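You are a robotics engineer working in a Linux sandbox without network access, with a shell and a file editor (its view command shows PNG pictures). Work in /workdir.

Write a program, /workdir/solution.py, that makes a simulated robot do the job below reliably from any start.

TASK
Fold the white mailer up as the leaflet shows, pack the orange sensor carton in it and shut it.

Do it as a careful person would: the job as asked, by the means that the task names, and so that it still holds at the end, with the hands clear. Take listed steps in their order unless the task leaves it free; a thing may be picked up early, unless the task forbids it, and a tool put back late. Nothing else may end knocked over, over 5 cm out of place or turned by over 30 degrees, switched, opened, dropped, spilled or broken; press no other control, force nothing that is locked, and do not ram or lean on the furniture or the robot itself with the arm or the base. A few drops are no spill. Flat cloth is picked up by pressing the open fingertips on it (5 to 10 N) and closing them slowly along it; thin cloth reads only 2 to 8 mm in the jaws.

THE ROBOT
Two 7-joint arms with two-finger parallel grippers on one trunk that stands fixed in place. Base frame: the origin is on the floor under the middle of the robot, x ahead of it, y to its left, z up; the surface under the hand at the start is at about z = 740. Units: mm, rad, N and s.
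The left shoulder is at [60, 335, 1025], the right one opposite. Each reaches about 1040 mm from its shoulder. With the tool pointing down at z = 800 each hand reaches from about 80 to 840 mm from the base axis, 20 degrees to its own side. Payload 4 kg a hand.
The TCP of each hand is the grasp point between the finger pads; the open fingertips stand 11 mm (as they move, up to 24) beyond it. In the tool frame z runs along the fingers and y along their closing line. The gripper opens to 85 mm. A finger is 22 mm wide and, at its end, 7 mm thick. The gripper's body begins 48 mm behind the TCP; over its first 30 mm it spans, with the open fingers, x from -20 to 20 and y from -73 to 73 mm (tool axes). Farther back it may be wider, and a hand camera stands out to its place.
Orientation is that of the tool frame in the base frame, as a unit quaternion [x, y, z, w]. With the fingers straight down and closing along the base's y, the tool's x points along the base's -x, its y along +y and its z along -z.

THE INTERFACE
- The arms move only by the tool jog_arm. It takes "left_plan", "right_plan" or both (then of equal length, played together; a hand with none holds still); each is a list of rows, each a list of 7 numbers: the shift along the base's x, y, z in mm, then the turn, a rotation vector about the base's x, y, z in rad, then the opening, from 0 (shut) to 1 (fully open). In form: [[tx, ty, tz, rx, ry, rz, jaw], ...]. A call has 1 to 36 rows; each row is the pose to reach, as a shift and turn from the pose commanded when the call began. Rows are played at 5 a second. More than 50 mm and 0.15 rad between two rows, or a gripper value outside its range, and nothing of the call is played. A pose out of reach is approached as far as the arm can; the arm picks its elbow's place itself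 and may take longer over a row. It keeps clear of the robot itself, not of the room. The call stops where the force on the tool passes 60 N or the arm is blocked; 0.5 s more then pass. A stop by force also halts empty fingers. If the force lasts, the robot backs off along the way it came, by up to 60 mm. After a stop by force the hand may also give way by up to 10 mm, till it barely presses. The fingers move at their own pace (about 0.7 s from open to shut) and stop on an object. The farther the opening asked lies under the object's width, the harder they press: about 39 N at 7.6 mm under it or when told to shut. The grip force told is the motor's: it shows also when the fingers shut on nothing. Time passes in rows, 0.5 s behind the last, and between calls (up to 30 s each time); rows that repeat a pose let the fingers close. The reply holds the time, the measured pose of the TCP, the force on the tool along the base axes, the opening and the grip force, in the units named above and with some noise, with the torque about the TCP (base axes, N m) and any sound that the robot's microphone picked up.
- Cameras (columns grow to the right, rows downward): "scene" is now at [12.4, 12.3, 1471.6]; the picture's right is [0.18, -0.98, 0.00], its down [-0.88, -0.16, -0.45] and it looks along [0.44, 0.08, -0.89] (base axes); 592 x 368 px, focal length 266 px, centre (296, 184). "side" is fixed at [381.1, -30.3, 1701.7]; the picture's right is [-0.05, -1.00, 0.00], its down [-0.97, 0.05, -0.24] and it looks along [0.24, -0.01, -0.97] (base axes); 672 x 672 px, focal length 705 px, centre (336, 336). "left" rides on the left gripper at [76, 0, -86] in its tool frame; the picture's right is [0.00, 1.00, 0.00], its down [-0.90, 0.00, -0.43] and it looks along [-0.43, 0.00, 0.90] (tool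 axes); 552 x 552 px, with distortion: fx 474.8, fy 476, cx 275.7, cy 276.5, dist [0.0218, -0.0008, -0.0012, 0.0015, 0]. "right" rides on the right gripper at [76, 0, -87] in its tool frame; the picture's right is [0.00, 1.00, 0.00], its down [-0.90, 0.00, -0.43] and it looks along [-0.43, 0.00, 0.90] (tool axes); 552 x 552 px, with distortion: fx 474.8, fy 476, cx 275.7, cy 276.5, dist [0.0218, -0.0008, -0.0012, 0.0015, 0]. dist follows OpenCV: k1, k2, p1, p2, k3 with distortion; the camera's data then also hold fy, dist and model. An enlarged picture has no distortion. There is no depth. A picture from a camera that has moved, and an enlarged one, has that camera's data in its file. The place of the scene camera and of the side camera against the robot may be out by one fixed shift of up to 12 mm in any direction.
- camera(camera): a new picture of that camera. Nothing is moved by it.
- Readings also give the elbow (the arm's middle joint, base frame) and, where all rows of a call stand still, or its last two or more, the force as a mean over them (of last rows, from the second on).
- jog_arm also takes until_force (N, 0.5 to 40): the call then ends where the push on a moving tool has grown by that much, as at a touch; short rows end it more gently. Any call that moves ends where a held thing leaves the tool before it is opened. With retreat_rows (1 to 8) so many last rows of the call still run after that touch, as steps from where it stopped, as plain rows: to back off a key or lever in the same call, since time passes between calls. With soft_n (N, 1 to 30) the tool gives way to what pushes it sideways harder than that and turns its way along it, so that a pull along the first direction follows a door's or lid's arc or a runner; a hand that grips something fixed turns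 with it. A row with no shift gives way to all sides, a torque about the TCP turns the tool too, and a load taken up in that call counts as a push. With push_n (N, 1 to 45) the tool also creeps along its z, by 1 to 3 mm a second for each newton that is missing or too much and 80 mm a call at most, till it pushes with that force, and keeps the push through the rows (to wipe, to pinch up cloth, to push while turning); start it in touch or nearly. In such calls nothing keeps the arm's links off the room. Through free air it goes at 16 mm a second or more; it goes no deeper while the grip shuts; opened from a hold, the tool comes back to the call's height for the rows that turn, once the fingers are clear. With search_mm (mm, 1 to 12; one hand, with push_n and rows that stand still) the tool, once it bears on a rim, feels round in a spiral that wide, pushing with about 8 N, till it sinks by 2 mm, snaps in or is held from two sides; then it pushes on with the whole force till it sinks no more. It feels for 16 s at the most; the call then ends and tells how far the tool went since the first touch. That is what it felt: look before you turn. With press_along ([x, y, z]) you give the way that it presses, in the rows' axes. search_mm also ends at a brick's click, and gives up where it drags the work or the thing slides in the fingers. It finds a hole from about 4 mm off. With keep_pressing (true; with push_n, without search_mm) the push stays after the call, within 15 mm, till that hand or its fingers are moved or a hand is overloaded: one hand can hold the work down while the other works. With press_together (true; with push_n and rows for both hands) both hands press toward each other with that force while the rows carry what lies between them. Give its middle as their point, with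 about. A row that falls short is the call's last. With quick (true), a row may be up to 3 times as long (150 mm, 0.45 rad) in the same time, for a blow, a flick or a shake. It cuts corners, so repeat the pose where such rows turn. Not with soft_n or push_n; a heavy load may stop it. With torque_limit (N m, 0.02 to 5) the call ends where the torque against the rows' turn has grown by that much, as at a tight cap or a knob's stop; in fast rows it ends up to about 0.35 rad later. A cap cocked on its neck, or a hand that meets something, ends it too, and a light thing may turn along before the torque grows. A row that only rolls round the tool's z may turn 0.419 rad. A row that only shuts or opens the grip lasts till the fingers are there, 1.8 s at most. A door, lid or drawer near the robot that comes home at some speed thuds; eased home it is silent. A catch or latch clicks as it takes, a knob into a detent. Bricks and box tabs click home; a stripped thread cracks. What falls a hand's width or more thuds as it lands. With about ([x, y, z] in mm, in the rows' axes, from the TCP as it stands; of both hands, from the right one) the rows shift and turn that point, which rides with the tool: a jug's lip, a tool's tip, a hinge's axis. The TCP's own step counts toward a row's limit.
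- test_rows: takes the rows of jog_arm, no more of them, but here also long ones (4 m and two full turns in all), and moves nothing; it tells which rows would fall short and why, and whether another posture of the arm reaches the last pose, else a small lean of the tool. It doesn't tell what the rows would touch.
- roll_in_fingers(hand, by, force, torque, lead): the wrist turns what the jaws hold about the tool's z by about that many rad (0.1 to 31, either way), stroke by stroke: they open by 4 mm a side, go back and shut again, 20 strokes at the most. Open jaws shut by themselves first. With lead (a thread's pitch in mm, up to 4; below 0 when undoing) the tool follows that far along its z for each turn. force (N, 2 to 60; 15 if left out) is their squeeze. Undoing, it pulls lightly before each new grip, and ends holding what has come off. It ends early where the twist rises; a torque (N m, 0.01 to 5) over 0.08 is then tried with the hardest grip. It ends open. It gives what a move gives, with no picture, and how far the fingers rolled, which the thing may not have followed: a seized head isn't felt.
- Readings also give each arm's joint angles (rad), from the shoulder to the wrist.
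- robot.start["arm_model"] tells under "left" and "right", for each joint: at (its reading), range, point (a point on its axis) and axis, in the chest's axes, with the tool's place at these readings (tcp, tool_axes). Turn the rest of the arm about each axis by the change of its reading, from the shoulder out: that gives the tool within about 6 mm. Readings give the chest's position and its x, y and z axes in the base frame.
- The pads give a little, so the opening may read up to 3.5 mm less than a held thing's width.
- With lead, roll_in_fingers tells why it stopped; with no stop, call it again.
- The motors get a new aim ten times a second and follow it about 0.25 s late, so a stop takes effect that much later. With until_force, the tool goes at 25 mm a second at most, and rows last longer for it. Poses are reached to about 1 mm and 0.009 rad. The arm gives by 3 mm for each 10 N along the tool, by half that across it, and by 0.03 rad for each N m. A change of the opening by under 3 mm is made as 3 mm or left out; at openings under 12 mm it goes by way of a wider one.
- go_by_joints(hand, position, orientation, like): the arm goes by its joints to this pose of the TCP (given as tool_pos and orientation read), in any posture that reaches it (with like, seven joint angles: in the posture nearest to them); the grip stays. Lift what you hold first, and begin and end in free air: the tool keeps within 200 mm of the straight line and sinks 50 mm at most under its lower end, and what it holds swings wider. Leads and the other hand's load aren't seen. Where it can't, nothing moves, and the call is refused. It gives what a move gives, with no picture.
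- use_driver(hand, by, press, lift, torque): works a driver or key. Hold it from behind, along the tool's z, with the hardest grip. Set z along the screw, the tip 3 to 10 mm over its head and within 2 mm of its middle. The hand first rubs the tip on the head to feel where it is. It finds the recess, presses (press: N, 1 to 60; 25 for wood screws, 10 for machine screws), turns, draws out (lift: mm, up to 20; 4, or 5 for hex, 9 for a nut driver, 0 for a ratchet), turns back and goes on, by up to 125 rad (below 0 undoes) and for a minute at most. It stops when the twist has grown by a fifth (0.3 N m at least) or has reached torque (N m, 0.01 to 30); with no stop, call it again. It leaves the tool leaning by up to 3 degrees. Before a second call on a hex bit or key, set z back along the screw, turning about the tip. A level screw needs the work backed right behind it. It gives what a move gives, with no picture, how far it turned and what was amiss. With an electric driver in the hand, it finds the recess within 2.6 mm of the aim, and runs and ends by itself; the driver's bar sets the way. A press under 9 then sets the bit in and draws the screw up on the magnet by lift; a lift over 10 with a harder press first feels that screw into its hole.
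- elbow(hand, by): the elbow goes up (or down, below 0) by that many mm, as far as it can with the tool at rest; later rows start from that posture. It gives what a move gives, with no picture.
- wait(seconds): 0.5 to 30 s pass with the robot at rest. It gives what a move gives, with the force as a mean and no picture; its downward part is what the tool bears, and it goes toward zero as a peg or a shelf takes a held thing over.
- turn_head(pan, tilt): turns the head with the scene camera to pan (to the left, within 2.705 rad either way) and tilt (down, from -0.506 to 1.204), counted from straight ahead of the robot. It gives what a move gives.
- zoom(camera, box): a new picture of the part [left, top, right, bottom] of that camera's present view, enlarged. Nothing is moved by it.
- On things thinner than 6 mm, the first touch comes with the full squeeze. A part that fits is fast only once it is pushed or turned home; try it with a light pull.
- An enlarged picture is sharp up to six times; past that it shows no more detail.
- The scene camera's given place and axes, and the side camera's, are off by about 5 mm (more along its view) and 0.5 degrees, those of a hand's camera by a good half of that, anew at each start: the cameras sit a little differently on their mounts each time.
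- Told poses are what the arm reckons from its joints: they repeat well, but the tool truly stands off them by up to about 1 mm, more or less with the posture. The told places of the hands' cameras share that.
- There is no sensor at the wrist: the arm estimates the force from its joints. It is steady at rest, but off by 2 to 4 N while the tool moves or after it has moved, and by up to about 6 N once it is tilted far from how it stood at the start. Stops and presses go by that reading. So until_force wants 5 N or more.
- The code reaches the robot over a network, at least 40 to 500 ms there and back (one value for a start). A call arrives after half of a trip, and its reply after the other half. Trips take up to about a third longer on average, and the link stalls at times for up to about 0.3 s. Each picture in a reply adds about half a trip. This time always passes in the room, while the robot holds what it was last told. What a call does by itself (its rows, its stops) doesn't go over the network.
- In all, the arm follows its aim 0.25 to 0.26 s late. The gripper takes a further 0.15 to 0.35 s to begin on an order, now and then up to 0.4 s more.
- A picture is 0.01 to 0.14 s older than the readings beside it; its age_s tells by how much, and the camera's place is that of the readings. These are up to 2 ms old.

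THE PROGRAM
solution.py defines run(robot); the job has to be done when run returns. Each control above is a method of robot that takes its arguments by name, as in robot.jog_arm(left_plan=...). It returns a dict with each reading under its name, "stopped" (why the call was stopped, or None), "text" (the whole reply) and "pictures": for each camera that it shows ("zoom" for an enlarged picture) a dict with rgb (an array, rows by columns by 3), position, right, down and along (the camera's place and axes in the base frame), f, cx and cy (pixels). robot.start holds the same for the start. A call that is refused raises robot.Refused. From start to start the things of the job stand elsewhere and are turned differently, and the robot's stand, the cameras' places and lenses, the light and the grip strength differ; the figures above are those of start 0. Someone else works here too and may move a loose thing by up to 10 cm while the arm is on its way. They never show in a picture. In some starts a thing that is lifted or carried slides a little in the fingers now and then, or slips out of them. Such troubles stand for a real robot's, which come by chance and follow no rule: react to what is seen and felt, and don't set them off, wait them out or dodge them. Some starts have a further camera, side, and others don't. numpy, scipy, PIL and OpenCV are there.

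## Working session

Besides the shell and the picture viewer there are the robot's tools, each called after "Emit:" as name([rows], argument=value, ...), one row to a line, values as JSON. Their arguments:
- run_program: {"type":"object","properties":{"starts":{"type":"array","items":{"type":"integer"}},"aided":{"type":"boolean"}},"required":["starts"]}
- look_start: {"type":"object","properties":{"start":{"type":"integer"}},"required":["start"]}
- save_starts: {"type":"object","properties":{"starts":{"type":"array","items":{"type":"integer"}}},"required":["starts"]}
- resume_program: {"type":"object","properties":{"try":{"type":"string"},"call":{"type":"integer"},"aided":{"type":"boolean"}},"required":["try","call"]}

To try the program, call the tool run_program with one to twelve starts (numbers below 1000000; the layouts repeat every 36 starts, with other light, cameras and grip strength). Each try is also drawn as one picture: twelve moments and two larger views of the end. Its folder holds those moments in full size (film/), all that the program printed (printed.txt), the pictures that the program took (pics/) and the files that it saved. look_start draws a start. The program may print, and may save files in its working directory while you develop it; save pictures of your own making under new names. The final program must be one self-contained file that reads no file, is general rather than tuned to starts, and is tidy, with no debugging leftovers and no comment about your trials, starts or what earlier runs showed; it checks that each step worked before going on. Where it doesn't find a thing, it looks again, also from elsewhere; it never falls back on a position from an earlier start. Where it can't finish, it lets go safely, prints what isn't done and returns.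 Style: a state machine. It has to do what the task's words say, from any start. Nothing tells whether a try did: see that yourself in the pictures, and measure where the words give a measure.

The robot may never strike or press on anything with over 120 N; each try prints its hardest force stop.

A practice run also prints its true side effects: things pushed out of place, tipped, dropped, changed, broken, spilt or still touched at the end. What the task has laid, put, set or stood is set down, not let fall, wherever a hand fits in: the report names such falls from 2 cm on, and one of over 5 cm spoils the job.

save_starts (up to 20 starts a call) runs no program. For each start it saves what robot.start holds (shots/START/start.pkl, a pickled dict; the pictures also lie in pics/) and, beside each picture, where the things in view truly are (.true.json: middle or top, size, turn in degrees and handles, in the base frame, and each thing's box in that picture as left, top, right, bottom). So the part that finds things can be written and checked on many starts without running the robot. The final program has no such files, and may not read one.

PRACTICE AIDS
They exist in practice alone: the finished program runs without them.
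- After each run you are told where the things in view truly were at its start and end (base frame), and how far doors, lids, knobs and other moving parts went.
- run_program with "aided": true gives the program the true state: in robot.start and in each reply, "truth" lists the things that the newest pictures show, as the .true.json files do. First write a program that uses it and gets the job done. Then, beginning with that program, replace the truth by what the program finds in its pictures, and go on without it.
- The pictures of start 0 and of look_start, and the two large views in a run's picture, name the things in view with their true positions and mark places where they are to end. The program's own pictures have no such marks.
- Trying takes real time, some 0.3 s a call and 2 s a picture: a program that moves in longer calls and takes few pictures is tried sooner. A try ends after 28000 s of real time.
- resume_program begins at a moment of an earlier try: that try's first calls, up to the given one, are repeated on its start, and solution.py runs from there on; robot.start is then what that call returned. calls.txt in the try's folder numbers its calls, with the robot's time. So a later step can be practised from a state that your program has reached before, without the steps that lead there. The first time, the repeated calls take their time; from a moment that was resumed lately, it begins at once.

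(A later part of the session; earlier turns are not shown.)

View /tmp/v.png

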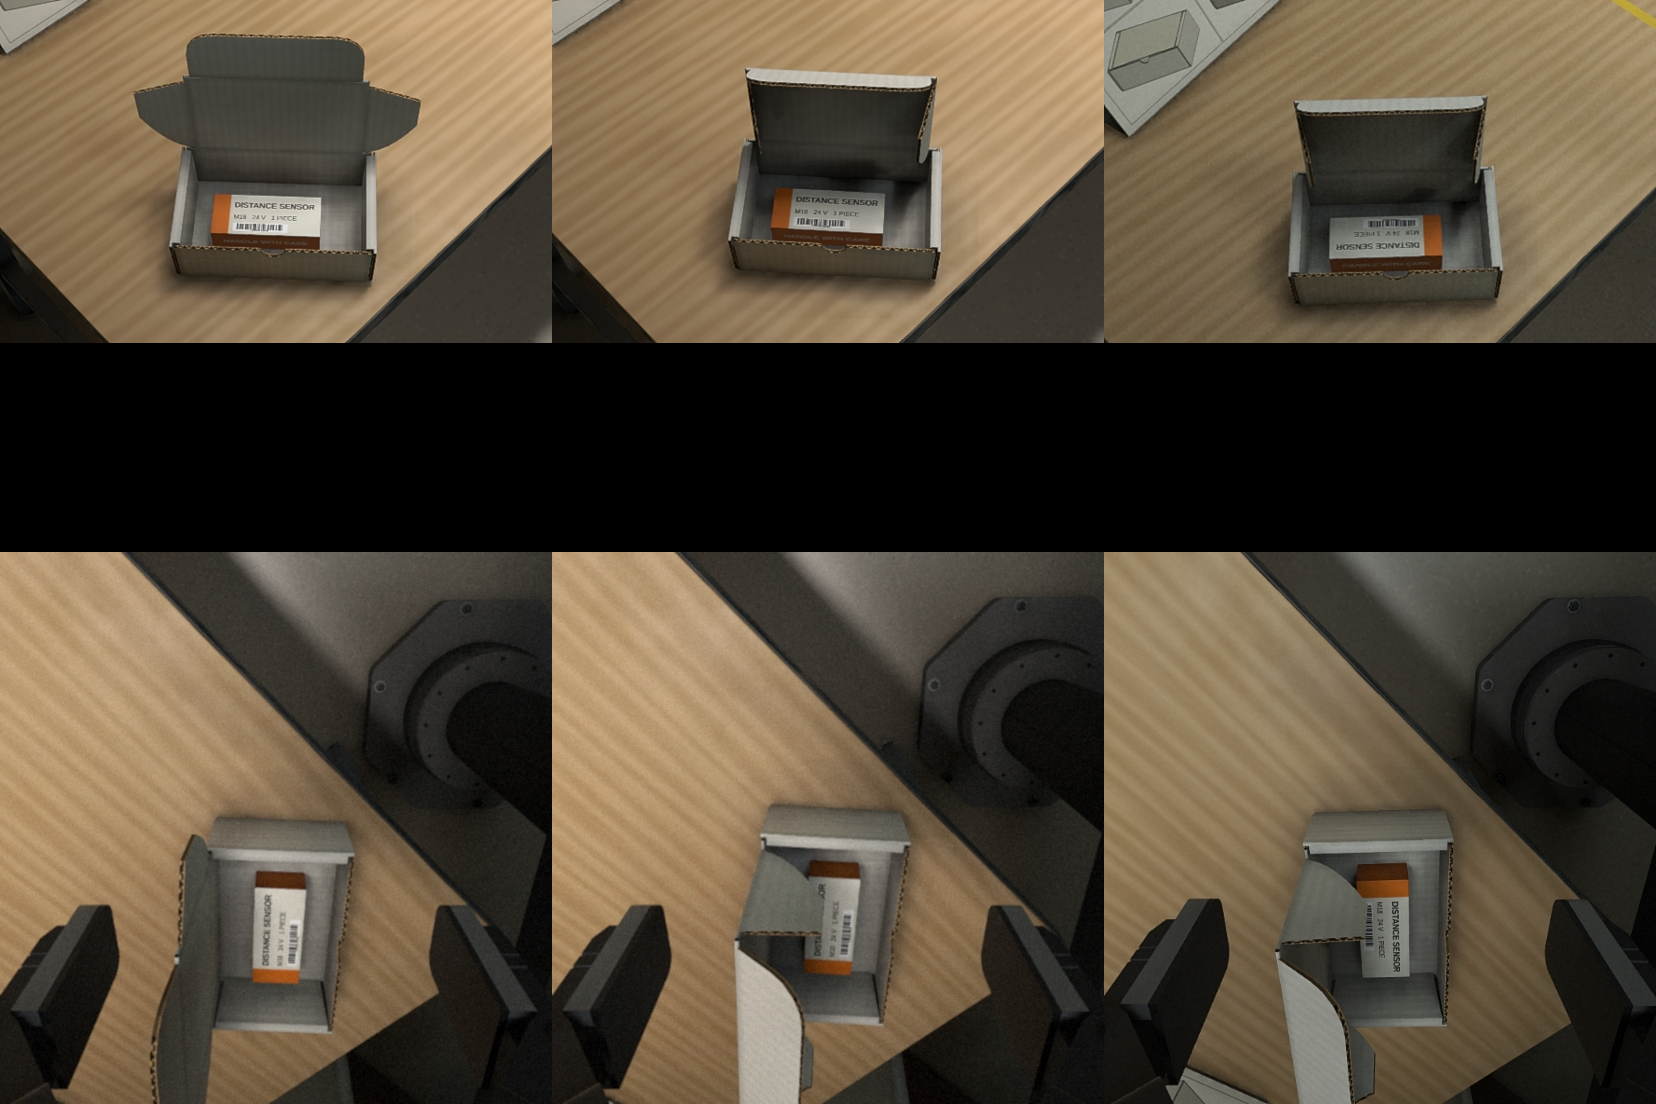

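Emit:
run_program(starts=[216,217,218,219,220,221,222,223,224,225])

```text
start 216: the program ran to its end; ended at 982 s after 399 calls; force stops 0; side effects: none; picture: runs/079_start216/film.png
truly, at the start (base frame, mm): white mailer middle [540.0, -113.0, 741.0], turned -163.0 degrees; orange sensor carton middle [610.0, 83.0, 754.0], turned -105.0 degrees; white mailer inside top [541.0, -116.0, 743.0], turned -163.0 degrees; white mailer right lid wing middle [492.0, -291.0, 741.0], turned to 0.0 degrees (shut 90.0, open 0.0); white mailer lid middle [585.0, -263.0, 741.0], turned to -0.0 degrees (shut 90.0, open 0.0); white mailer back wall middle [563.0, -188.0, 741.0], turned to -0.0 degrees (shut 90.0, open 0.0); white mailer right back ear middle [460.0, -218.0, 741.0], turned to 0.0 degrees (shut 90.0, open 0.0); white mailer tuck flap middle [606.0, -333.0, 741.0], turned to -0.0 degrees (shut 90.0, open 0.0); white mailer left lid wing middle [678.0, -235.0, 741.0], turned to 0.0 degrees (shut 90.0, open 0.0); white mailer right outer wall middle [429.0, -146.0, 741.0], turned to -0.0 degrees (shut 90.0, open 0.0); white mailer left back ear middle [665.0, -156.0, 741.0], turned to 0.0 degrees (shut 90.0, open 0.0); white mailer right wall top middle [399.0, -155.0, 741.0], turned to -0.0 degrees (shut 90.0, open 0.0); blue plug middle [614.0, -440.0, 746.0], turned -90.0 degrees; white mailer right inner wall middle [371.0, -163.0, 741.0], turned to -0.0 degrees (shut 90.0, open 0.0); blue patch lead middle [512.0, -463.0, 742.0]; white mailer left outer wall middle [651.0, -79.0, 741.0], turned to -0.0 degrees (shut 90.0, open 0.0)
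truly, at the end (base frame, mm): white mailer middle [435.0, -47.0, 741.0], turned -92.0 degrees; orange sensor carton middle [432.0, -38.0, 757.0], turned 88.0 degrees; white mailer inside top [439.0, -47.0, 743.0], turned -92.0 degrees; blue patch lead middle [512.0, -463.0, 742.0]; green patch lead middle [513.0, -549.0, 742.0]; blue plug middle [614.0, -440.0, 746.0], turned -90.0 degrees; white mailer right wall top middle [432.0, -133.0, 796.0], turned to 92.7 degrees (shut 90.0, open 0.0); green plug middle [614.0, -526.0, 746.0], turned -90.0 degrees; blue plug middle [638.0, -483.0, 746.0], turned -90.0 degrees; white mailer right outer wall middle [432.0, -136.0, 769.0], turned to 89.5 degrees (shut 90.0, open 0.0); white mailer right front ear middle [403.0, -132.0, 768.0], turned to 89.4 degrees (shut 90.0, open 0.0); white mailer right inner wall middle [433.0, -129.0, 769.0], turned to 86.5 degrees (shut 90.0, open 0.0); white mailer right back ear middle [461.0, -133.0, 767.0], turned to 89.4 degrees (shut 90.0, open 0.0); white mailer right lid wing middle [434.0, -120.0, 775.0], turned to 103.1 degrees (shut 90.0, open 0.0); yellow patch lead middle [513.0, -635.0, 742.0]; green plug middle [638.0, -569.0, 746.0], turned -90.0 degrees
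truly, parts that move: white mailer right lid wing turns from 90 (shut) to 0 (open) degrees: 0 at the start, 0 to 172 on the way, 103.1 at the end; white mailer lid turns from 90 (shut) to 0 (open) degrees: -0 at the start, -8.3 to 91.5 on the way, 91.5 at the end; white mailer back wall turns from 90 (shut) to 0 (open) degrees: -0 at the start, -0.1 to 151.4 on the way, 91.1 at the end; white mailer right back ear turns from 90 (shut) to 0 (open) degrees: 0 at the start, -40.4 to 172 on the way, 89.4 at the end; white mailer tuck flap turns from 90 (shut) to 0 (open) degrees: -0 at the start, -35.3 to 116.5 on the way, 88 at the end; white mailer left lid wing turns from 90 (shut) to 0 (open) degrees: 0 at the start, -0.5 to 172 on the way, 103.2 at the end; white mailer right outer wall turns from 90 (shut) to 0 (open) degrees: -0 at the start, -1 to 90.8 on the way, 89.5 at the end; white mailer left back ear turns from 90 (shut) to 0 (open) degrees: 0 at the start, -40.4 to 172 on the way, 89.5 at the end
The carton is packed and the mailer is shut.

start 217: the program ran to its end; ended at 927 s after 401 calls; force stops 0; side effects: none; picture: runs/079_start217/film.png
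truly, at the start (base frame, mm): white mailer middle [568.0, -67.0, 741.0], turned -149.0 degrees; orange sensor carton middle [616.0, 205.0, 754.0], turned -42.0 degrees; white mailer inside top [570.0, -70.0, 743.0], turned -149.0 degrees; white mailer right back ear middle [517.0, -189.0, 741.0], turned to 0.0 degrees (shut 90.0, open 0.0); white mailer right lid wing middle [567.0, -251.0, 741.0], turned to 0.0 degrees (shut 90.0, open 0.0); white mailer right wall top middle [442.0, -143.0, 741.0], turned to -0.0 degrees (shut 90.0, open 0.0); white mailer right outer wall middle [469.0, -127.0, 741.0], turned to -0.0 degrees (shut 90.0, open 0.0); white mailer right inner wall middle [417.0, -159.0, 741.0], turned to -0.0 degrees (shut 90.0, open 0.0); white mailer back wall middle [609.0, -134.0, 741.0], turned to -0.0 degrees (shut 90.0, open 0.0); white mailer lid middle [649.0, -200.0, 741.0], turned to -0.0 degrees (shut 90.0, open 0.0); white mailer left front ear middle [619.0, 56.0, 741.0], turned to -0.0 degrees (shut 90.0, open 0.0); white mailer right front ear middle [436.0, -56.0, 741.0], turned to -0.0 degrees (shut 90.0, open 0.0); white mailer front wall middle [527.0, 1.0, 741.0], turned to 0.0 degrees (shut 90.0, open 0.0); white mailer tuck flap middle [688.0, -263.0, 741.0], turned to -0.0 degrees (shut 90.0, open 0.0); white mailer left outer wall middle [667.0, -6.0, 741.0], turned to -0.0 degrees (shut 90.0, open 0.0); white mailer left wall top middle [693.0, 10.0, 741.0], turned to -0.0 degrees (shut 90.0, open 0.0)
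truly, at the end (base frame, mm): white mailer middle [417.0, 17.0, 741.0], turned -90.0 degrees; orange sensor carton middle [414.0, 23.0, 757.0], turned -90.0 degrees; white mailer inside top [421.0, 17.0, 743.0], turned -90.0 degrees; white mailer left wall top middle [417.0, 102.0, 796.0], turned to 93.7 degrees (shut 90.0, open 0.0); white mailer left outer wall middle [417.0, 105.0, 769.0], turned to 89.5 degrees (shut 90.0, open 0.0); white mailer left front ear middle [387.0, 102.0, 768.0], turned to 89.4 degrees (shut 90.0, open 0.0); white mailer left back ear middle [445.0, 102.0, 767.0], turned to 89.5 degrees (shut 90.0, open 0.0); white mailer left inner wall middle [417.0, 98.0, 769.0], turned to 85.6 degrees (shut 90.0, open 0.0); white mailer left lid wing middle [417.0, 89.0, 775.0], turned to 103.2 degrees (shut 90.0, open 0.0); white mailer right wall top middle [417.0, -68.0, 796.0], turned to 91.6 degrees (shut 90.0, open 0.0); white mailer right outer wall middle [417.0, -72.0, 769.0], turned to 89.5 degrees (shut 90.0, open 0.0); white mailer right back ear middle [445.0, -68.0, 767.0], turned to 89.4 degrees (shut 90.0, open 0.0); white mailer right front ear middle [387.0, -68.0, 768.0], turned to 89.4 degrees (shut 90.0, open 0.0); white mailer right inner wall middle [417.0, -65.0, 770.0], turned to 87.6 degrees (shut 90.0, open 0.0); white mailer right lid wing middle [417.0, -56.0, 775.0], turned to 103.2 degrees (shut 90.0, open 0.0)
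truly, parts that move: white mailer right back ear turns from 90 (shut) to 0 (open) degrees: 0 at the start, -29.3 to 172 on the way, 89.4 at the end; white mailer right lid wing turns from 90 (shut) to 0 (open) degrees: 0 at the start, 0 to 172 on the way, 103.2 at the end; white mailer right wall top turns from 90 (shut) to 0 (open) degrees: -0 at the start, -2.2 to 93.7 on the way, 91.6 at the end; white mailer right outer wall turns from 90 (shut) to 0 (open) degrees: -0 at the start, -0.1 to 90.7 on the way, 89.5 at the end; white mailer right inner wall turns from 90 (shut) to 0 (open) degrees: -0 at the start, -0 to 109.3 on the way, 87.6 at the end; white mailer back wall turns from 90 (shut) to 0 (open) degrees: -0 at the start, -0.1 to 148.6 on the way, 91.2 at the end; white mailer lid turns from 90 (shut) to 0 (open) degrees: -0 at the start, -8.2 to 90.8 on the way, 90.8 at the end; white mailer left front ear turns from 90 (shut) to 0 (open) degrees: -0 at the start, -47.5 to 172 on the way, 89.4 at the end
The carton is packed and the mailer is shut.

start 218: the program ran to its end; ended at 1005 s after 439 calls; force stops 0; side effects: none; picture: runs/079_start218/film.png
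truly, at the start (base frame, mm): white mailer middle [578.0, -102.0, 741.0], turned -55.0 degrees; orange sensor carton middle [385.0, -15.0, 754.0], turned -9.0 degrees; white mailer inside top [582.0, -100.0, 743.0], turned -55.0 degrees; white mailer right front ear middle [576.0, -235.0, 741.0], turned to -0.0 degrees (shut 90.0, open 0.0); white mailer right inner wall middle [679.0, -248.0, 741.0], turned to -0.0 degrees (shut 90.0, open 0.0); white mailer right wall top middle [662.0, -223.0, 741.0], turned to -0.0 degrees (shut 90.0, open 0.0); white mailer left inner wall middle [477.0, 43.0, 741.0], turned to -0.0 degrees (shut 90.0, open 0.0); white mailer right outer wall middle [645.0, -198.0, 741.0], turned to -0.0 degrees (shut 90.0, open 0.0); white mailer front wall middle [514.0, -147.0, 741.0], turned to 0.0 degrees (shut 90.0, open 0.0); white mailer left wall top middle [494.0, 18.0, 741.0], turned to -0.0 degrees (shut 90.0, open 0.0); white mailer left back ear middle [581.0, 30.0, 741.0], turned to 0.0 degrees (shut 90.0, open 0.0); white mailer left lid wing middle [652.0, 67.0, 741.0], turned to 0.0 degrees (shut 90.0, open 0.0); white mailer left outer wall middle [512.0, -7.0, 741.0], turned to -0.0 degrees (shut 90.0, open 0.0); white mailer left front ear middle [453.0, -59.0, 741.0], turned to -0.0 degrees (shut 90.0, open 0.0); white mailer right back ear middle [703.0, -146.0, 741.0], turned to 0.0 degrees (shut 90.0, open 0.0); white mailer back wall middle [643.0, -57.0, 741.0], turned to -0.0 degrees (shut 90.0, open 0.0)
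truly, at the end (base frame, mm): white mailer middle [435.0, -39.0, 741.0], turned -86.0 degrees; orange sensor carton middle [433.0, -28.0, 757.0], turned 94.0 degrees; white mailer inside top [439.0, -38.0, 743.0], turned -86.0 degrees; white mailer right wall top middle [440.0, -124.0, 796.0], turned to 93.2 degrees (shut 90.0, open 0.0); white mailer right outer wall middle [440.0, -127.0, 769.0], turned to 89.5 degrees (shut 90.0, open 0.0); white mailer right front ear middle [411.0, -126.0, 768.0], turned to 89.4 degrees (shut 90.0, open 0.0); white mailer right inner wall middle [440.0, -120.0, 769.0], turned to 86.0 degrees (shut 90.0, open 0.0); white mailer right back ear middle [469.0, -122.0, 767.0], turned to 89.4 degrees (shut 90.0, open 0.0); white mailer right lid wing middle [440.0, -111.0, 775.0], turned to 103.1 degrees (shut 90.0, open 0.0); white mailer left wall top middle [429.0, 46.0, 796.0], turned to 92.5 degrees (shut 90.0, open 0.0); white mailer lid middle [435.0, -39.0, 794.0], turned to 91.4 degrees (shut 90.0, open 0.0); white mailer left outer wall middle [429.0, 50.0, 769.0], turned to 89.5 degrees (shut 90.0, open 0.0); white mailer left back ear middle [458.0, 48.0, 767.0], turned to 89.4 degrees (shut 90.0, open 0.0); white mailer left front ear middle [400.0, 44.0, 768.0], turned to 89.4 degrees (shut 90.0, open 0.0); white mailer left inner wall middle [429.0, 43.0, 770.0], turned to 86.7 degrees (shut 90.0, open 0.0)
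truly, parts that move: white mailer right front ear turns from 90 (shut) to 0 (open) degrees: -0 at the start, -47.8 to 172 on the way, 89.4 at the end; white mailer right inner wall turns from 90 (shut) to 0 (open) degrees: -0 at the start, -0 to 110.1 on the way, 86 at the end; white mailer right wall top turns from 90 (shut) to 0 (open) degrees: -0 at the start, -2.6 to 96 on the way, 93.2 at the end; white mailer left inner wall turns from 90 (shut) to 0 (open) degrees: -0 at the start, -0 to 110.1 on the way, 86.7 at the end; white mailer right outer wall turns from 90 (shut) to 0 (open) degrees: -0 at the start, -0 to 90.7 on the way, 89.5 at the end; white mailer front wall turns from 90 (shut) to 0 (open) degrees: 0 at the start, 0 to 153.5 on the way, 89.2 at the end; white mailer left wall top turns from 90 (shut) to 0 (open) degrees: -0 at the start, -2.1 to 95.2 on the way, 92.5 at the end; white mailer left back ear turns from 90 (shut) to 0 (open) degrees: 0 at the start, -39.5 to 172 on the way, 89.4 at the end
Setback while trying to lift a flap: a pose was out of reach
Setback while trying to lift a flap: a pose was out of reach
Setback while trying to lift a flap: a pose was out of reach
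Setback while trying to lift a flap: a pose was out of reach
The carton is packed and the mailer is shut.

start 219: the program ran to its end; ended at 858 s after 399 calls; force stops 0; side effects: none; picture: runs/079_start219/film.png
truly, at the start (base frame, mm): white mailer middle [536.0, -125.0, 741.0], turned 66.0 degrees; orange sensor carton middle [526.0, 137.0, 754.0], turned -70.0 degrees; white mailer inside top [532.0, -123.0, 743.0], turned 66.0 degrees; white mailer left wall top middle [476.0, -259.0, 741.0], turned to -0.0 degrees (shut 90.0, open 0.0); white mailer left inner wall middle [464.0, -287.0, 741.0], turned to -0.0 degrees (shut 90.0, open 0.0); white mailer left outer wall middle [489.0, -231.0, 741.0], turned to -0.0 degrees (shut 90.0, open 0.0); white mailer left front ear middle [563.0, -255.0, 741.0], turned to -0.0 degrees (shut 90.0, open 0.0); white mailer left back ear middle [421.0, -192.0, 741.0], turned to 0.0 degrees (shut 90.0, open 0.0); white mailer right lid wing middle [432.0, 27.0, 741.0], turned to 0.0 degrees (shut 90.0, open 0.0); white mailer right back ear middle [509.0, 5.0, 741.0], turned to 0.0 degrees (shut 90.0, open 0.0); white mailer left lid wing middle [353.0, -150.0, 741.0], turned to 0.0 degrees (shut 90.0, open 0.0); white mailer front wall middle [608.0, -157.0, 741.0], turned to 0.0 degrees (shut 90.0, open 0.0); white mailer back wall middle [464.0, -93.0, 741.0], turned to -0.0 degrees (shut 90.0, open 0.0); white mailer lid middle [393.0, -61.0, 741.0], turned to -0.0 degrees (shut 90.0, open 0.0); white mailer right inner wall middle [608.0, 37.0, 741.0], turned to -0.0 degrees (shut 90.0, open 0.0); white mailer right wall top middle [596.0, 9.0, 741.0], turned to -0.0 degrees (shut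 90.0, open 0.0)
truly, at the end (base frame, mm): white mailer middle [444.0, -70.0, 741.0], turned -89.0 degrees; orange sensor carton middle [444.0, -61.0, 757.0], turned -89.0 degrees; white mailer inside top [448.0, -70.0, 743.0], turned -89.0 degrees; white mailer right wall top middle [446.0, -155.0, 796.0], turned to 93.1 degrees (shut 90.0, open 0.0); white mailer right outer wall middle [446.0, -158.0, 769.0], turned to 89.5 degrees (shut 90.0, open 0.0); white mailer right front ear middle [416.0, -155.0, 768.0], turned to 89.4 degrees (shut 90.0, open 0.0); white mailer right inner wall middle [446.0, -151.0, 769.0], turned to 86.1 degrees (shut 90.0, open 0.0); white mailer right lid wing middle [446.0, -142.0, 775.0], turned to 102.9 degrees (shut 90.0, open 0.0); white mailer right back ear middle [474.0, -154.0, 767.0], turned to 89.4 degrees (shut 90.0, open 0.0); white mailer lid middle [445.0, -70.0, 794.0], turned to 91.4 degrees (shut 90.0, open 0.0); white mailer front wall middle [393.0, -70.0, 769.0], turned to 89.2 degrees (shut 90.0, open 0.0); white mailer tuck flap middle [396.0, -70.0, 768.0], turned to 88.1 degrees (shut 90.0, open 0.0); white mailer back wall middle [495.0, -69.0, 769.0], turned to 91.2 degrees (shut 90.0, open 0.0)
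truly, parts that move: white mailer left wall top turns from 90 (shut) to 0 (open) degrees: -0 at the start, -2.5 to 94.5 on the way, 92.3 at the end; white mailer left inner wall turns from 90 (shut) to 0 (open) degrees: -0 at the start, -0 to 109.3 on the way, 86.9 at the end; white mailer left outer wall turns from 90 (shut) to 0 (open) degrees: -0 at the start, -0.2 to 90.6 on the way, 89.5 at the end; white mailer left front ear turns from 90 (shut) to 0 (open) degrees: -0 at the start, -49.1 to 172 on the way, 89.4 at the end; white mailer left back ear turns from 90 (shut) to 0 (open) degrees: 0 at the start, -37.2 to 172 on the way, 89.4 at the end; white mailer right lid wing turns from 90 (shut) to 0 (open) degrees: 0 at the start, 0 to 172 on the way, 102.9 at the end; white mailer right back ear turns from 90 (shut) to 0 (open) degrees: 0 at the start, -37.2 to 172 on the way, 89.4 at the end; white mailer left lid wing turns from 90 (shut) to 0 (open) degrees: 0 at the start, 0 to 172 on the way, 103.2 at the end
The carton is packed and the mailer is shut.

start 220: the program ran to its end; ended at 1062 s after 444 calls; force stops 0; side effects: none; picture: runs/079_start220/film.png
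truly, at the start (base frame, mm): white mailer middle [471.0, -152.0, 741.0], turned -173.0 degrees; orange sensor carton middle [677.0, 131.0, 754.0], turned -20.0 degrees; white mailer inside top [471.0, -156.0, 743.0], turned -173.0 degrees; white mailer lid middle [489.0, -308.0, 741.0], turned to -0.0 degrees (shut 90.0, open 0.0); white mailer right lid wing middle [393.0, -320.0, 741.0], turned to 0.0 degrees (shut 90.0, open 0.0); white mailer tuck flap middle [498.0, -381.0, 741.0], turned to -0.0 degrees (shut 90.0, open 0.0); white mailer back wall middle [480.0, -231.0, 741.0], turned to -0.0 degrees (shut 90.0, open 0.0); white mailer right back ear middle [373.0, -242.0, 741.0], turned to 0.0 degrees (shut 90.0, open 0.0); white mailer left lid wing middle [585.0, -297.0, 741.0], turned to 0.0 degrees (shut 90.0, open 0.0); white mailer left back ear middle [587.0, -217.0, 741.0], turned to 0.0 degrees (shut 90.0, open 0.0); white mailer right outer wall middle [356.0, -166.0, 741.0], turned to -0.0 degrees (shut 90.0, open 0.0); white mailer right wall top middle [325.0, -169.0, 741.0], turned to -0.0 degrees (shut 90.0, open 0.0); blue patch lead middle [462.0, -513.0, 742.0]; white mailer front wall middle [462.0, -74.0, 741.0], turned to 0.0 degrees (shut 90.0, open 0.0); white mailer right inner wall middle [295.0, -173.0, 741.0], turned to -0.0 degrees (shut 90.0, open 0.0); blue plug middle [563.0, -490.0, 746.0], turned -90.0 degrees
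truly, at the end (base frame, mm): white mailer middle [437.0, -26.0, 741.0], turned -92.0 degrees; orange sensor carton middle [437.0, -17.0, 757.0], turned -92.0 degrees; white mailer inside top [441.0, -26.0, 743.0], turned -92.0 degrees; blue patch lead middle [462.0, -513.0, 742.0]; blue plug middle [563.0, -490.0, 746.0], turned -90.0 degrees; green patch lead middle [462.0, -599.0, 742.0]; blue plug middle [587.0, -534.0, 746.0], turned -90.0 degrees; green plug middle [563.0, -576.0, 746.0], turned -90.0 degrees; white mailer right wall top middle [434.0, -112.0, 796.0], turned to 92.5 degrees (shut 90.0, open 0.0); white mailer right outer wall middle [434.0, -115.0, 769.0], turned to 89.5 degrees (shut 90.0, open 0.0); white mailer right front ear middle [405.0, -110.0, 768.0], turned to 89.4 degrees (shut 90.0, open 0.0); white mailer right inner wall middle [434.0, -108.0, 770.0], turned to 86.8 degrees (shut 90.0, open 0.0); white mailer right back ear middle [463.0, -112.0, 767.0], turned to 89.4 degrees (shut 90.0, open 0.0); white mailer right lid wing middle [435.0, -99.0, 775.0], turned to 103.1 degrees (shut 90.0, open 0.0); green plug middle [587.0, -620.0, 746.0], turned -90.0 degrees; yellow patch lead middle [462.0, -686.0, 742.0]
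truly, parts that move: white mailer lid turns from 90 (shut) to 0 (open) degrees: -0 at the start, -9.7 to 91.4 on the way, 91.4 at the end; white mailer right lid wing turns from 90 (shut) to 0 (open) degrees: 0 at the start, 0 to 172 on the way, 103.1 at the end; white mailer tuck flap turns from 90 (shut) to 0 (open) degrees: -0 at the start, -37 to 116.1 on the way, 88.1 at the end; white mailer back wall turns from 90 (shut) to 0 (open) degrees: -0 at the start, -0.1 to 149.1 on the way, 91.1 at the end; white mailer right back ear turns from 90 (shut) to 0 (open) degrees: 0 at the start, -31.3 to 172 on the way, 89.4 at the end; white mailer left lid wing turns from 90 (shut) to 0 (open) degrees: 0 at the start, 0 to 172 on the way, 103.2 at the end; white mailer left back ear turns from 90 (shut) to 0 (open) degrees: 0 at the start, -31.3 to 172 on the way, 89.4 at the end; white mailer right outer wall turns from 90 (shut) to 0 (open) degrees: -0 at the start, -0.1 to 90.8 on the way, 89.5 at the end
Setback while trying to pack the carton: the fingers don't have the carton any more
Setback while trying to pack the carton: the fingers don't have the carton any more
Setback while trying to pack the carton: the fingers don't have the carton any more
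The carton is packed and the mailer is shut.

start 221: the program ran to its end; ended at 1003 s after 421 calls; force stops 0; side effects: none; picture: runs/079_start221/film.png
truly, at the start (base frame, mm): white mailer middle [431.0, -139.0, 741.0], turned -50.0 degrees; orange sensor carton middle [469.0, 178.0, 754.0], turned -24.0 degrees; white mailer inside top [434.0, -137.0, 743.0], turned -50.0 degrees; white mailer right front ear middle [441.0, -271.0, 741.0], turned to -0.0 degrees (shut 90.0, open 0.0); white mailer right outer wall middle [506.0, -228.0, 741.0], turned to -0.0 degrees (shut 90.0, open 0.0); white mailer right wall top middle [526.0, -251.0, 741.0], turned to -0.0 degrees (shut 90.0, open 0.0); white mailer right inner wall middle [545.0, -274.0, 741.0], turned to -0.0 degrees (shut 90.0, open 0.0); blue plug middle [464.0, -390.0, 746.0], turned -90.0 degrees; white mailer left lid wing middle [489.0, 36.0, 741.0], turned to 0.0 degrees (shut 90.0, open 0.0); white mailer front wall middle [371.0, -190.0, 741.0], turned to 0.0 degrees (shut 90.0, open 0.0); white mailer left back ear middle [422.0, -7.0, 741.0], turned to 0.0 degrees (shut 90.0, open 0.0); blue plug middle [488.0, -433.0, 746.0], turned -90.0 degrees; white mailer right back ear middle [560.0, -171.0, 741.0], turned to 0.0 degrees (shut 90.0, open 0.0); blue patch lead middle [362.0, -413.0, 742.0]; white mailer lid middle [551.0, -38.0, 741.0], turned to -0.0 degrees (shut 90.0, open 0.0); white mailer left wall top middle [337.0, -27.0, 741.0], turned to -0.0 degrees (shut 90.0, open 0.0)
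truly, at the end (base frame, mm): white mailer middle [446.0, -21.0, 741.0], turned -89.0 degrees; orange sensor carton middle [447.0, -11.0, 757.0], turned -90.0 degrees; white mailer inside top [450.0, -21.0, 743.0], turned -89.0 degrees; blue plug middle [464.0, -390.0, 746.0], turned -90.0 degrees; blue plug middle [488.0, -433.0, 746.0], turned -90.0 degrees; blue patch lead middle [362.0, -413.0, 742.0]; green plug middle [464.0, -476.0, 746.0], turned -90.0 degrees; green patch lead middle [363.0, -499.0, 742.0]; green plug middle [488.0, -519.0, 746.0], turned -90.0 degrees; yellow plug middle [464.0, -562.0, 746.0], turned -90.0 degrees; yellow patch lead middle [363.0, -585.0, 742.0]; yellow plug middle [488.0, -605.0, 746.0], turned -90.0 degrees; white mailer right wall top middle [448.0, -106.0, 796.0], turned to 93.0 degrees (shut 90.0, open 0.0); white mailer right outer wall middle [448.0, -109.0, 769.0], turned to 89.5 degrees (shut 90.0, open 0.0); white mailer right front ear middle [418.0, -106.0, 768.0], turned to 89.4 degrees (shut 90.0, open 0.0); white mailer right inner wall middle [448.0, -102.0, 769.0], turned to 86.3 degrees (shut 90.0, open 0.0)
truly, parts that move: white mailer right front ear turns from 90 (shut) to 0 (open) degrees: -0 at the start, -51.3 to 172 on the way, 89.4 at the end; white mailer right outer wall turns from 90 (shut) to 0 (open) degrees: -0 at the start, -0.1 to 90.8 on the way, 89.5 at the end; white mailer right wall top turns from 90 (shut) to 0 (open) degrees: -0 at the start, -2.4 to 94.5 on the way, 93 at the end; white mailer right inner wall turns from 90 (shut) to 0 (open) degrees: -0 at the start, -0 to 110.1 on the way, 86.3 at the end; white mailer left lid wing turns from 90 (shut) to 0 (open) degrees: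 0 at the start, 0 to 172 on the way, 103.2 at the end; white mailer front wall turns from 90 (shut) to 0 (open) degrees: 0 at the start, 0 to 154.5 on the way, 89.2 at the end; white mailer left back ear turns from 90 (shut) to 0 (open) degrees: 0 at the start, -49 to 172 on the way, 89.4 at the end; white mailer right back ear turns from 90 (shut) to 0 (open) degrees: 0 at the start, -49 to 172 on the way, 89.4 at the end
The carton is packed and the mailer is shut.

start 222: the program ran to its end; ended at 1165 s after 417 calls; force stops 0; side effects: none; picture: runs/079_start222/film.png
truly, at the start (base frame, mm): white mailer middle [543.0, -163.0, 741.0], turned -42.0 degrees; orange sensor carton middle [400.0, 185.0, 754.0], turned 56.0 degrees; white mailer inside top [546.0, -160.0, 743.0], turned -42.0 degrees; white mailer left lid wing middle [576.0, 19.0, 741.0], turned to 0.0 degrees (shut 90.0, open 0.0); white mailer left back ear middle [515.0, -33.0, 741.0], turned to 0.0 degrees (shut 90.0, open 0.0); white mailer front wall middle [491.0, -221.0, 741.0], turned to -0.0 degrees (shut 90.0, open 0.0); white mailer right front ear middle [571.0, -292.0, 741.0], turned to -0.0 degrees (shut 90.0, open 0.0); white mailer left inner wall middle [412.0, -45.0, 741.0], turned to 0.0 degrees (shut 90.0, open 0.0); white mailer tuck flap middle [697.0, 8.0, 741.0], turned to -0.0 degrees (shut 90.0, open 0.0); white mailer left front ear middle [412.0, -149.0, 741.0], turned to -0.0 degrees (shut 90.0, open 0.0); white mailer left wall top middle [434.0, -65.0, 741.0], turned to -0.0 degrees (shut 90.0, open 0.0); white mailer lid middle [648.0, -46.0, 741.0], turned to -0.0 degrees (shut 90.0, open 0.0); mailer leaflet middle [826.0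, 231.0, 873.0], turned -45.0 degrees; white mailer left outer wall middle [457.0, -85.0, 741.0], turned to -0.0 degrees (shut 90.0, open 0.0); white mailer right outer wall middle [630.0, -240.0, 741.0], turned to -0.0 degrees (shut 90.0, open 0.0); white mailer right wall top middle [652.0, -261.0, 741.0], turned to -0.0 degrees (shut 90.0, open 0.0)
truly, at the end (base frame, mm): white mailer middle [428.0, 15.0, 741.0], turned -88.0 degrees; orange sensor carton middle [426.0, 23.0, 757.0], turned -88.0 degrees; white mailer inside top [432.0, 15.0, 743.0], turned -88.0 degrees; white mailer left wall top middle [425.0, 100.0, 796.0], turned to 92.8 degrees (shut 90.0, open 0.0); white mailer left outer wall middle [425.0, 103.0, 769.0], turned to 89.5 degrees (shut 90.0, open 0.0); white mailer left back ear middle [453.0, 101.0, 767.0], turned to 89.4 degrees (shut 90.0, open 0.0); white mailer left front ear middle [395.0, 99.0, 768.0], turned to 89.4 degrees (shut 90.0, open 0.0); white mailer left inner wall middle [425.0, 96.0, 769.0], turned to 86.5 degrees (shut 90.0, open 0.0); white mailer left lid wing middle [426.0, 87.0, 775.0], turned to 103.2 degrees (shut 90.0, open 0.0); white mailer right wall top middle [430.0, -71.0, 796.0], turned to 92.5 degrees (shut 90.0, open 0.0); white mailer right outer wall middle [430.0, -74.0, 769.0], turned to 89.5 degrees (shut 90.0, open 0.0); white mailer right front ear middle [401.0, -71.0, 768.0], turned to 89.4 degrees (shut 90.0, open 0.0); white mailer right inner wall middle [430.0, -67.0, 770.0], turned to 86.7 degrees (shut 90.0, open 0.0); white mailer right back ear middle [459.0, -70.0, 767.0], turned to 89.4 degrees (shut 90.0, open 0.0); white mailer right lid wing middle [431.0, -58.0, 775.0], turned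 to 103.2 degrees (shut 90.0, open 0.0)
truly, parts that move: white mailer left lid wing turns from 90 (shut) to 0 (open) degrees: 0 at the start, -0.1 to 172 on the way, 103.2 at the end; white mailer left back ear turns from 90 (shut) to 0 (open) degrees: 0 at the start, -39.2 to 172 on the way, 89.4 at the end; white mailer front wall turns from 90 (shut) to 0 (open) degrees: -0 at the start, -0.2 to 154.9 on the way, 89.3 at the end; white mailer right front ear turns from 90 (shut) to 0 (open) degrees: -0 at the start, -52.9 to 172 on the way, 89.4 at the end; white mailer left inner wall turns from 90 (shut) to 0 (open) degrees: 0 at the start, 0 to 110.4 on the way, 86.5 at the end; white mailer tuck flap turns from 90 (shut) to 0 (open) degrees: -0 at the start, -35.8 to 116.4 on the way, 88.1 at the end; white mailer left front ear turns from 90 (shut) to 0 (open) degrees: -0 at the start, -52.9 to 172 on the way, 89.4 at the end; white mailer left wall top turns from 90 (shut) to 0 (open) degrees: -0 at the start, -2.4 to 94.8 on the way, 92.8 at the end
The carton is packed and the mailer is shut.

start 223: the program ran to its end; ended at 1067 s after 439 calls; force stops 0; side effects: none; picture: runs/079_start223/film.png
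truly, at the start (base frame, mm): white mailer middle [606.0, -241.0, 741.0], turned -57.0 degrees; orange sensor carton middle [625.0, 54.0, 754.0], turned 46.0 degrees; white mailer inside top [609.0, -239.0, 743.0], turned -57.0 degrees; white mailer left inner wall middle [509.0, -93.0, 741.0], turned to -0.0 degrees (shut 90.0, open 0.0); white mailer front wall middle [540.0, -284.0, 741.0], turned to 0.0 degrees (shut 90.0, open 0.0); white mailer left wall top middle [526.0, -118.0, 741.0], turned to -0.0 degrees (shut 90.0, open 0.0); white mailer right front ear middle [599.0, -374.0, 741.0], turned to -0.0 degrees (shut 90.0, open 0.0); white mailer left front ear middle [482.0, -194.0, 741.0], turned to -0.0 degrees (shut 90.0, open 0.0); white mailer left outer wall middle [542.0, -144.0, 741.0], turned to -0.0 degrees (shut 90.0, open 0.0); white mailer left back ear middle [612.0, -109.0, 741.0], turned to 0.0 degrees (shut 90.0, open 0.0); white mailer right outer wall middle [669.0, -339.0, 741.0], turned to -0.0 degrees (shut 90.0, open 0.0); white mailer right wall top middle [686.0, -364.0, 741.0], turned to -0.0 degrees (shut 90.0, open 0.0); white mailer left lid wing middle [684.0, -75.0, 741.0], turned to 0.0 degrees (shut 90.0, open 0.0); white mailer right inner wall middle [702.0, -390.0, 741.0], turned to -0.0 degrees (shut 90.0, open 0.0); white mailer back wall middle [672.0, -198.0, 741.0], turned to -0.0 degrees (shut 90.0, open 0.0); white mailer right back ear middle [729.0, -289.0, 741.0], turned to 0.0 degrees (shut 90.0, open 0.0)
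truly, at the end (base frame, mm): white mailer middle [485.0, -42.0, 741.0], turned -87.0 degrees; orange sensor carton middle [485.0, -33.0, 757.0], turned -87.0 degrees; white mailer inside top [489.0, -42.0, 743.0], turned -87.0 degrees; white mailer right wall top middle [489.0, -127.0, 796.0], turned to 92.7 degrees (shut 90.0, open 0.0); white mailer right outer wall middle [490.0, -131.0, 769.0], turned to 89.5 degrees (shut 90.0, open 0.0); white mailer right inner wall middle [489.0, -123.0, 769.0], turned to 86.6 degrees (shut 90.0, open 0.0); white mailer right lid wing middle [490.0, -114.0, 775.0], turned to 103.1 degrees (shut 90.0, open 0.0); white mailer right back ear middle [518.0, -126.0, 767.0], turned to 89.4 degrees (shut 90.0, open 0.0); white mailer left wall top middle [480.0, 43.0, 796.0], turned to 91.7 degrees (shut 90.0, open 0.0); white mailer lid middle [485.0, -42.0, 794.0], turned to 91.5 degrees (shut 90.0, open 0.0); white mailer front wall middle [433.0, -45.0, 769.0], turned to 89.3 degrees (shut 90.0, open 0.0); white mailer tuck flap middle [436.0, -45.0, 768.0], turned to 88.0 degrees (shut 90.0, open 0.0); white mailer left outer wall middle [480.0, 46.0, 769.0], turned to 89.5 degrees (shut 90.0, open 0.0)
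truly, parts that move: white mailer left inner wall turns from 90 (shut) to 0 (open) degrees: -0 at the start, -0 to 109.3 on the way, 87.5 at the end; white mailer front wall turns from 90 (shut) to 0 (open) degrees: 0 at the start, 0 to 159.6 on the way, 89.3 at the end; white mailer left wall top turns from 90 (shut) to 0 (open) degrees: -0 at the start, -2.5 to 94.2 on the way, 91.7 at the end; white mailer right front ear turns from 90 (shut) to 0 (open) degrees: -0 at the start, -68.4 to 172 on the way, 89.4 at the end; white mailer left front ear turns from 90 (shut) to 0 (open) degrees: -0 at the start, -68.4 to 172 on the way, 89.4 at the end; white mailer left outer wall turns from 90 (shut) to 0 (open) degrees: -0 at the start, -0.6 to 90.6 on the way, 89.5 at the end; white mailer left back ear turns from 90 (shut) to 0 (open) degrees: 0 at the start, -39.9 to 172 on the way, 89.4 at the end; white mailer right outer wall turns from 90 (shut) to 0 (open) degrees: -0 at the start, -0 to 90.6 on the way, 89.5 at the end
Setback while trying to see how the mailer stands: the mailer is not to be made out
The carton is packed and the mailer is shut.

start 224: the program ran to its end; ended at 906 s after 409 calls; force stops 0; side effects: none; picture: runs/079_start224/film.png
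truly, at the start (base frame, mm): white mailer middle [480.0, 12.0, 741.0], turned -62.0 degrees; orange sensor carton middle [485.0, 282.0, 754.0], turned -104.0 degrees; white mailer inside top [484.0, 14.0, 743.0], turned -62.0 degrees; white mailer right inner wall middle [564.0, -144.0, 741.0], turned to -0.0 degrees (shut 90.0, open 0.0); white mailer right wall top middle [550.0, -118.0, 741.0], turned to -0.0 degrees (shut 90.0, open 0.0); white mailer right front ear middle [463.0, -119.0, 741.0], turned to -0.0 degrees (shut 90.0, open 0.0); white mailer right outer wall middle [535.0, -90.0, 741.0], turned to -0.0 degrees (shut 90.0, open 0.0); white mailer right back ear middle [599.0, -46.0, 741.0], turned to 0.0 degrees (shut 90.0, open 0.0); white mailer front wall middle [411.0, -25.0, 741.0], turned to 0.0 degrees (shut 90.0, open 0.0); white mailer back wall middle [550.0, 49.0, 741.0], turned to -0.0 degrees (shut 90.0, open 0.0); white mailer right lid wing middle [664.0, 1.0, 741.0], turned to 0.0 degrees (shut 90.0, open 0.0); white mailer left inner wall middle [397.0, 168.0, 741.0], turned to -0.0 degrees (shut 90.0, open 0.0); white mailer left back ear middle [498.0, 143.0, 741.0], turned to 0.0 degrees (shut 90.0, open 0.0); white mailer lid middle [618.0, 86.0, 741.0], turned to -0.0 degrees (shut 90.0, open 0.0); white mailer left wall top middle [411.0, 141.0, 741.0], turned to -0.0 degrees (shut 90.0, open 0.0); white mailer left lid wing middle [573.0, 171.0, 741.0], turned to 0.0 degrees (shut 90.0, open 0.0)
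truly, at the end (base frame, mm): white mailer middle [446.0, 83.0, 741.0], turned -91.0 degrees; orange sensor carton middle [446.0, 90.0, 757.0], turned 88.0 degrees; white mailer inside top [450.0, 82.0, 743.0], turned -91.0 degrees; white mailer left wall top middle [448.0, 168.0, 796.0], turned to 93.1 degrees (shut 90.0, open 0.0); white mailer left outer wall middle [448.0, 171.0, 769.0], turned to 89.5 degrees (shut 90.0, open 0.0); white mailer left front ear middle [419.0, 168.0, 768.0], turned to 89.4 degrees (shut 90.0, open 0.0); white mailer left inner wall middle [448.0, 164.0, 769.0], turned to 86.2 degrees (shut 90.0, open 0.0); white mailer left lid wing middle [449.0, 155.0, 775.0], turned to 103.2 degrees (shut 90.0, open 0.0); white mailer left back ear middle [477.0, 167.0, 767.0], turned to 89.5 degrees (shut 90.0, open 0.0); white mailer lid middle [447.0, 83.0, 794.0], turned to 91.4 degrees (shut 90.0, open 0.0); white mailer front wall middle [394.0, 84.0, 769.0], turned to 89.2 degrees (shut 90.0, open 0.0); white mailer tuck flap middle [397.0, 84.0, 768.0], turned to 88.1 degrees (shut 90.0, open 0.0); mailer leaflet middle [784.0, 336.0, 873.0], turned -51.0 degrees; white mailer back wall middle [497.0, 81.0, 769.0], turned to 91.2 degrees (shut 90.0, open 0.0)
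truly, parts that move: white mailer right inner wall turns from 90 (shut) to 0 (open) degrees: -0 at the start, -0 to 111 on the way, 87.5 at the end; white mailer right wall top turns from 90 (shut) to 0 (open) degrees: -0 at the start, -2.5 to 97.2 on the way, 91.8 at the end; white mailer right front ear turns from 90 (shut) to 0 (open) degrees: -0 at the start, -46.5 to 172 on the way, 89.4 at the end; white mailer right outer wall turns from 90 (shut) to 0 (open) degrees: -0 at the start, -0 to 90.6 on the way, 89.5 at the end; white mailer right back ear turns from 90 (shut) to 0 (open) degrees: 0 at the start, -36.2 to 172 on the way, 89.4 at the end; white mailer front wall turns from 90 (shut) to 0 (open) degrees: 0 at the start, 0 to 153.2 on the way, 89.2 at the end; white mailer back wall turns from 90 (shut) to 0 (open) degrees: -0 at the start, -0.1 to 150.3 on the way, 91.2 at the end; white mailer right lid wing turns from 90 (shut) to 0 (open) degrees: 0 at the start, 0 to 172 on the way, 103.1 at the end
The carton is packed and the mailer is shut.

start 225: the program ran to its end; ended at 1022 s after 421 calls; force stops 0; side effects: none; picture: runs/079_start225/film.png
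truly, at the start (base frame, mm): white mailer middle [552.0, 11.0, 741.0], turned -63.0 degrees; orange sensor carton middle [529.0, 302.0, 754.0], turned 174.0 degrees; white mailer inside top [556.0, 13.0, 743.0], turned -63.0 degrees; mailer leaflet middle [777.0, 366.0, 873.0], turned -43.0 degrees; white mailer right front ear middle [532.0, -120.0, 741.0], turned to -0.0 degrees (shut 90.0, open 0.0); white mailer right outer wall middle [605.0, -92.0, 741.0], turned to -0.0 degrees (shut 90.0, open 0.0); white mailer right wall top middle [619.0, -119.0, 741.0], turned to -0.0 degrees (shut 90.0, open 0.0); white mailer front wall middle [482.0, -25.0, 741.0], turned to 0.0 degrees (shut 90.0, open 0.0); white mailer right inner wall middle [633.0, -146.0, 741.0], turned to -0.0 degrees (shut 90.0, open 0.0); white mailer right back ear middle [670.0, -49.0, 741.0], turned to 0.0 degrees (shut 90.0, open 0.0); white mailer back wall middle [623.0, 47.0, 741.0], turned to -0.0 degrees (shut 90.0, open 0.0); white mailer left front ear middle [434.0, 71.0, 741.0], turned to -0.0 degrees (shut 90.0, open 0.0); white mailer left outer wall middle [499.0, 114.0, 741.0], turned to -0.0 degrees (shut 90.0, open 0.0); white mailer left lid wing middle [647.0, 169.0, 741.0], turned to 0.0 degrees (shut 90.0, open 0.0); white mailer right lid wing middle [736.0, -3.0, 741.0], turned to 0.0 degrees (shut 90.0, open 0.0); white mailer left inner wall middle [471.0, 168.0, 741.0], turned to -0.0 degrees (shut 90.0, open 0.0)
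truly, at the end (base frame, mm): white mailer middle [489.0, 19.0, 741.0], turned -83.0 degrees; orange sensor carton middle [485.0, 27.0, 757.0], turned -84.0 degrees; white mailer inside top [493.0, 19.0, 743.0], turned -83.0 degrees; white mailer left wall top middle [479.0, 103.0, 796.0], turned to 93.0 degrees (shut 90.0, open 0.0); white mailer left outer wall middle [478.0, 107.0, 769.0], turned to 89.5 degrees (shut 90.0, open 0.0); white mailer left front ear middle [450.0, 100.0, 768.0], turned to 89.4 degrees (shut 90.0, open 0.0); white mailer left inner wall middle [479.0, 99.0, 769.0], turned to 86.3 degrees (shut 90.0, open 0.0); white mailer left back ear middle [507.0, 106.0, 767.0], turned to 89.4 degrees (shut 90.0, open 0.0); white mailer left lid wing middle [481.0, 91.0, 775.0], turned to 103.2 degrees (shut 90.0, open 0.0); mailer leaflet middle [777.0, 366.0, 873.0], turned -43.0 degrees; white mailer right wall top middle [499.0, -66.0, 796.0], turned to 91.5 degrees (shut 90.0, open 0.0); white mailer right front ear middle [469.0, -69.0, 768.0], turned to 89.4 degrees (shut 90.0, open 0.0); white mailer right outer wall middle [499.0, -69.0, 769.0], turned to 89.5 degrees (shut 90.0, open 0.0); white mailer right inner wall middle [498.0, -62.0, 770.0], turned to 87.7 degrees (shut 90.0, open 0.0); white mailer right lid wing middle [498.0, -53.0, 775.0], turned to 103.1 degrees (shut 90.0, open 0.0); white mailer right back ear middle [527.0, -63.0, 767.0], turned to 89.4 degrees (shut 90.0, open 0.0)
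truly, parts that move: white mailer right front ear turns from 90 (shut) to 0 (open) degrees: -0 at the start, -42.8 to 172 on the way, 89.4 at the end; white mailer right outer wall turns from 90 (shut) to 0 (open) degrees: -0 at the start, -0.5 to 90.8 on the way, 89.5 at the end; white mailer right wall top turns from 90 (shut) to 0 (open) degrees: -0 at the start, -2.5 to 94.5 on the way, 91.5 at the end; white mailer front wall turns from 90 (shut) to 0 (open) degrees: 0 at the start, 0 to 152.2 on the way, 89.3 at the end; white mailer right inner wall turns from 90 (shut) to 0 (open) degrees: -0 at the start, -0 to 109.4 on the way, 87.7 at the end; white mailer right back ear turns from 90 (shut) to 0 (open) degrees: 0 at the start, -36.9 to 172 on the way, 89.4 at the end; white mailer back wall turns from 90 (shut) to 0 (open) degrees: -0 at the start, -0.1 to 150.5 on the way, 91.1 at the end; white mailer left front ear turns from 90 (shut) to 0 (open) degrees: -0 at the start, -42.8 to 172 on the way, 89.4 at the end
Setback while trying to see how the mailer stands: the mailer is not to be made out
Setback while trying to see how the mailer stands: the mailer is not to be made out
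The carton is packed and the mailer is shut.
```

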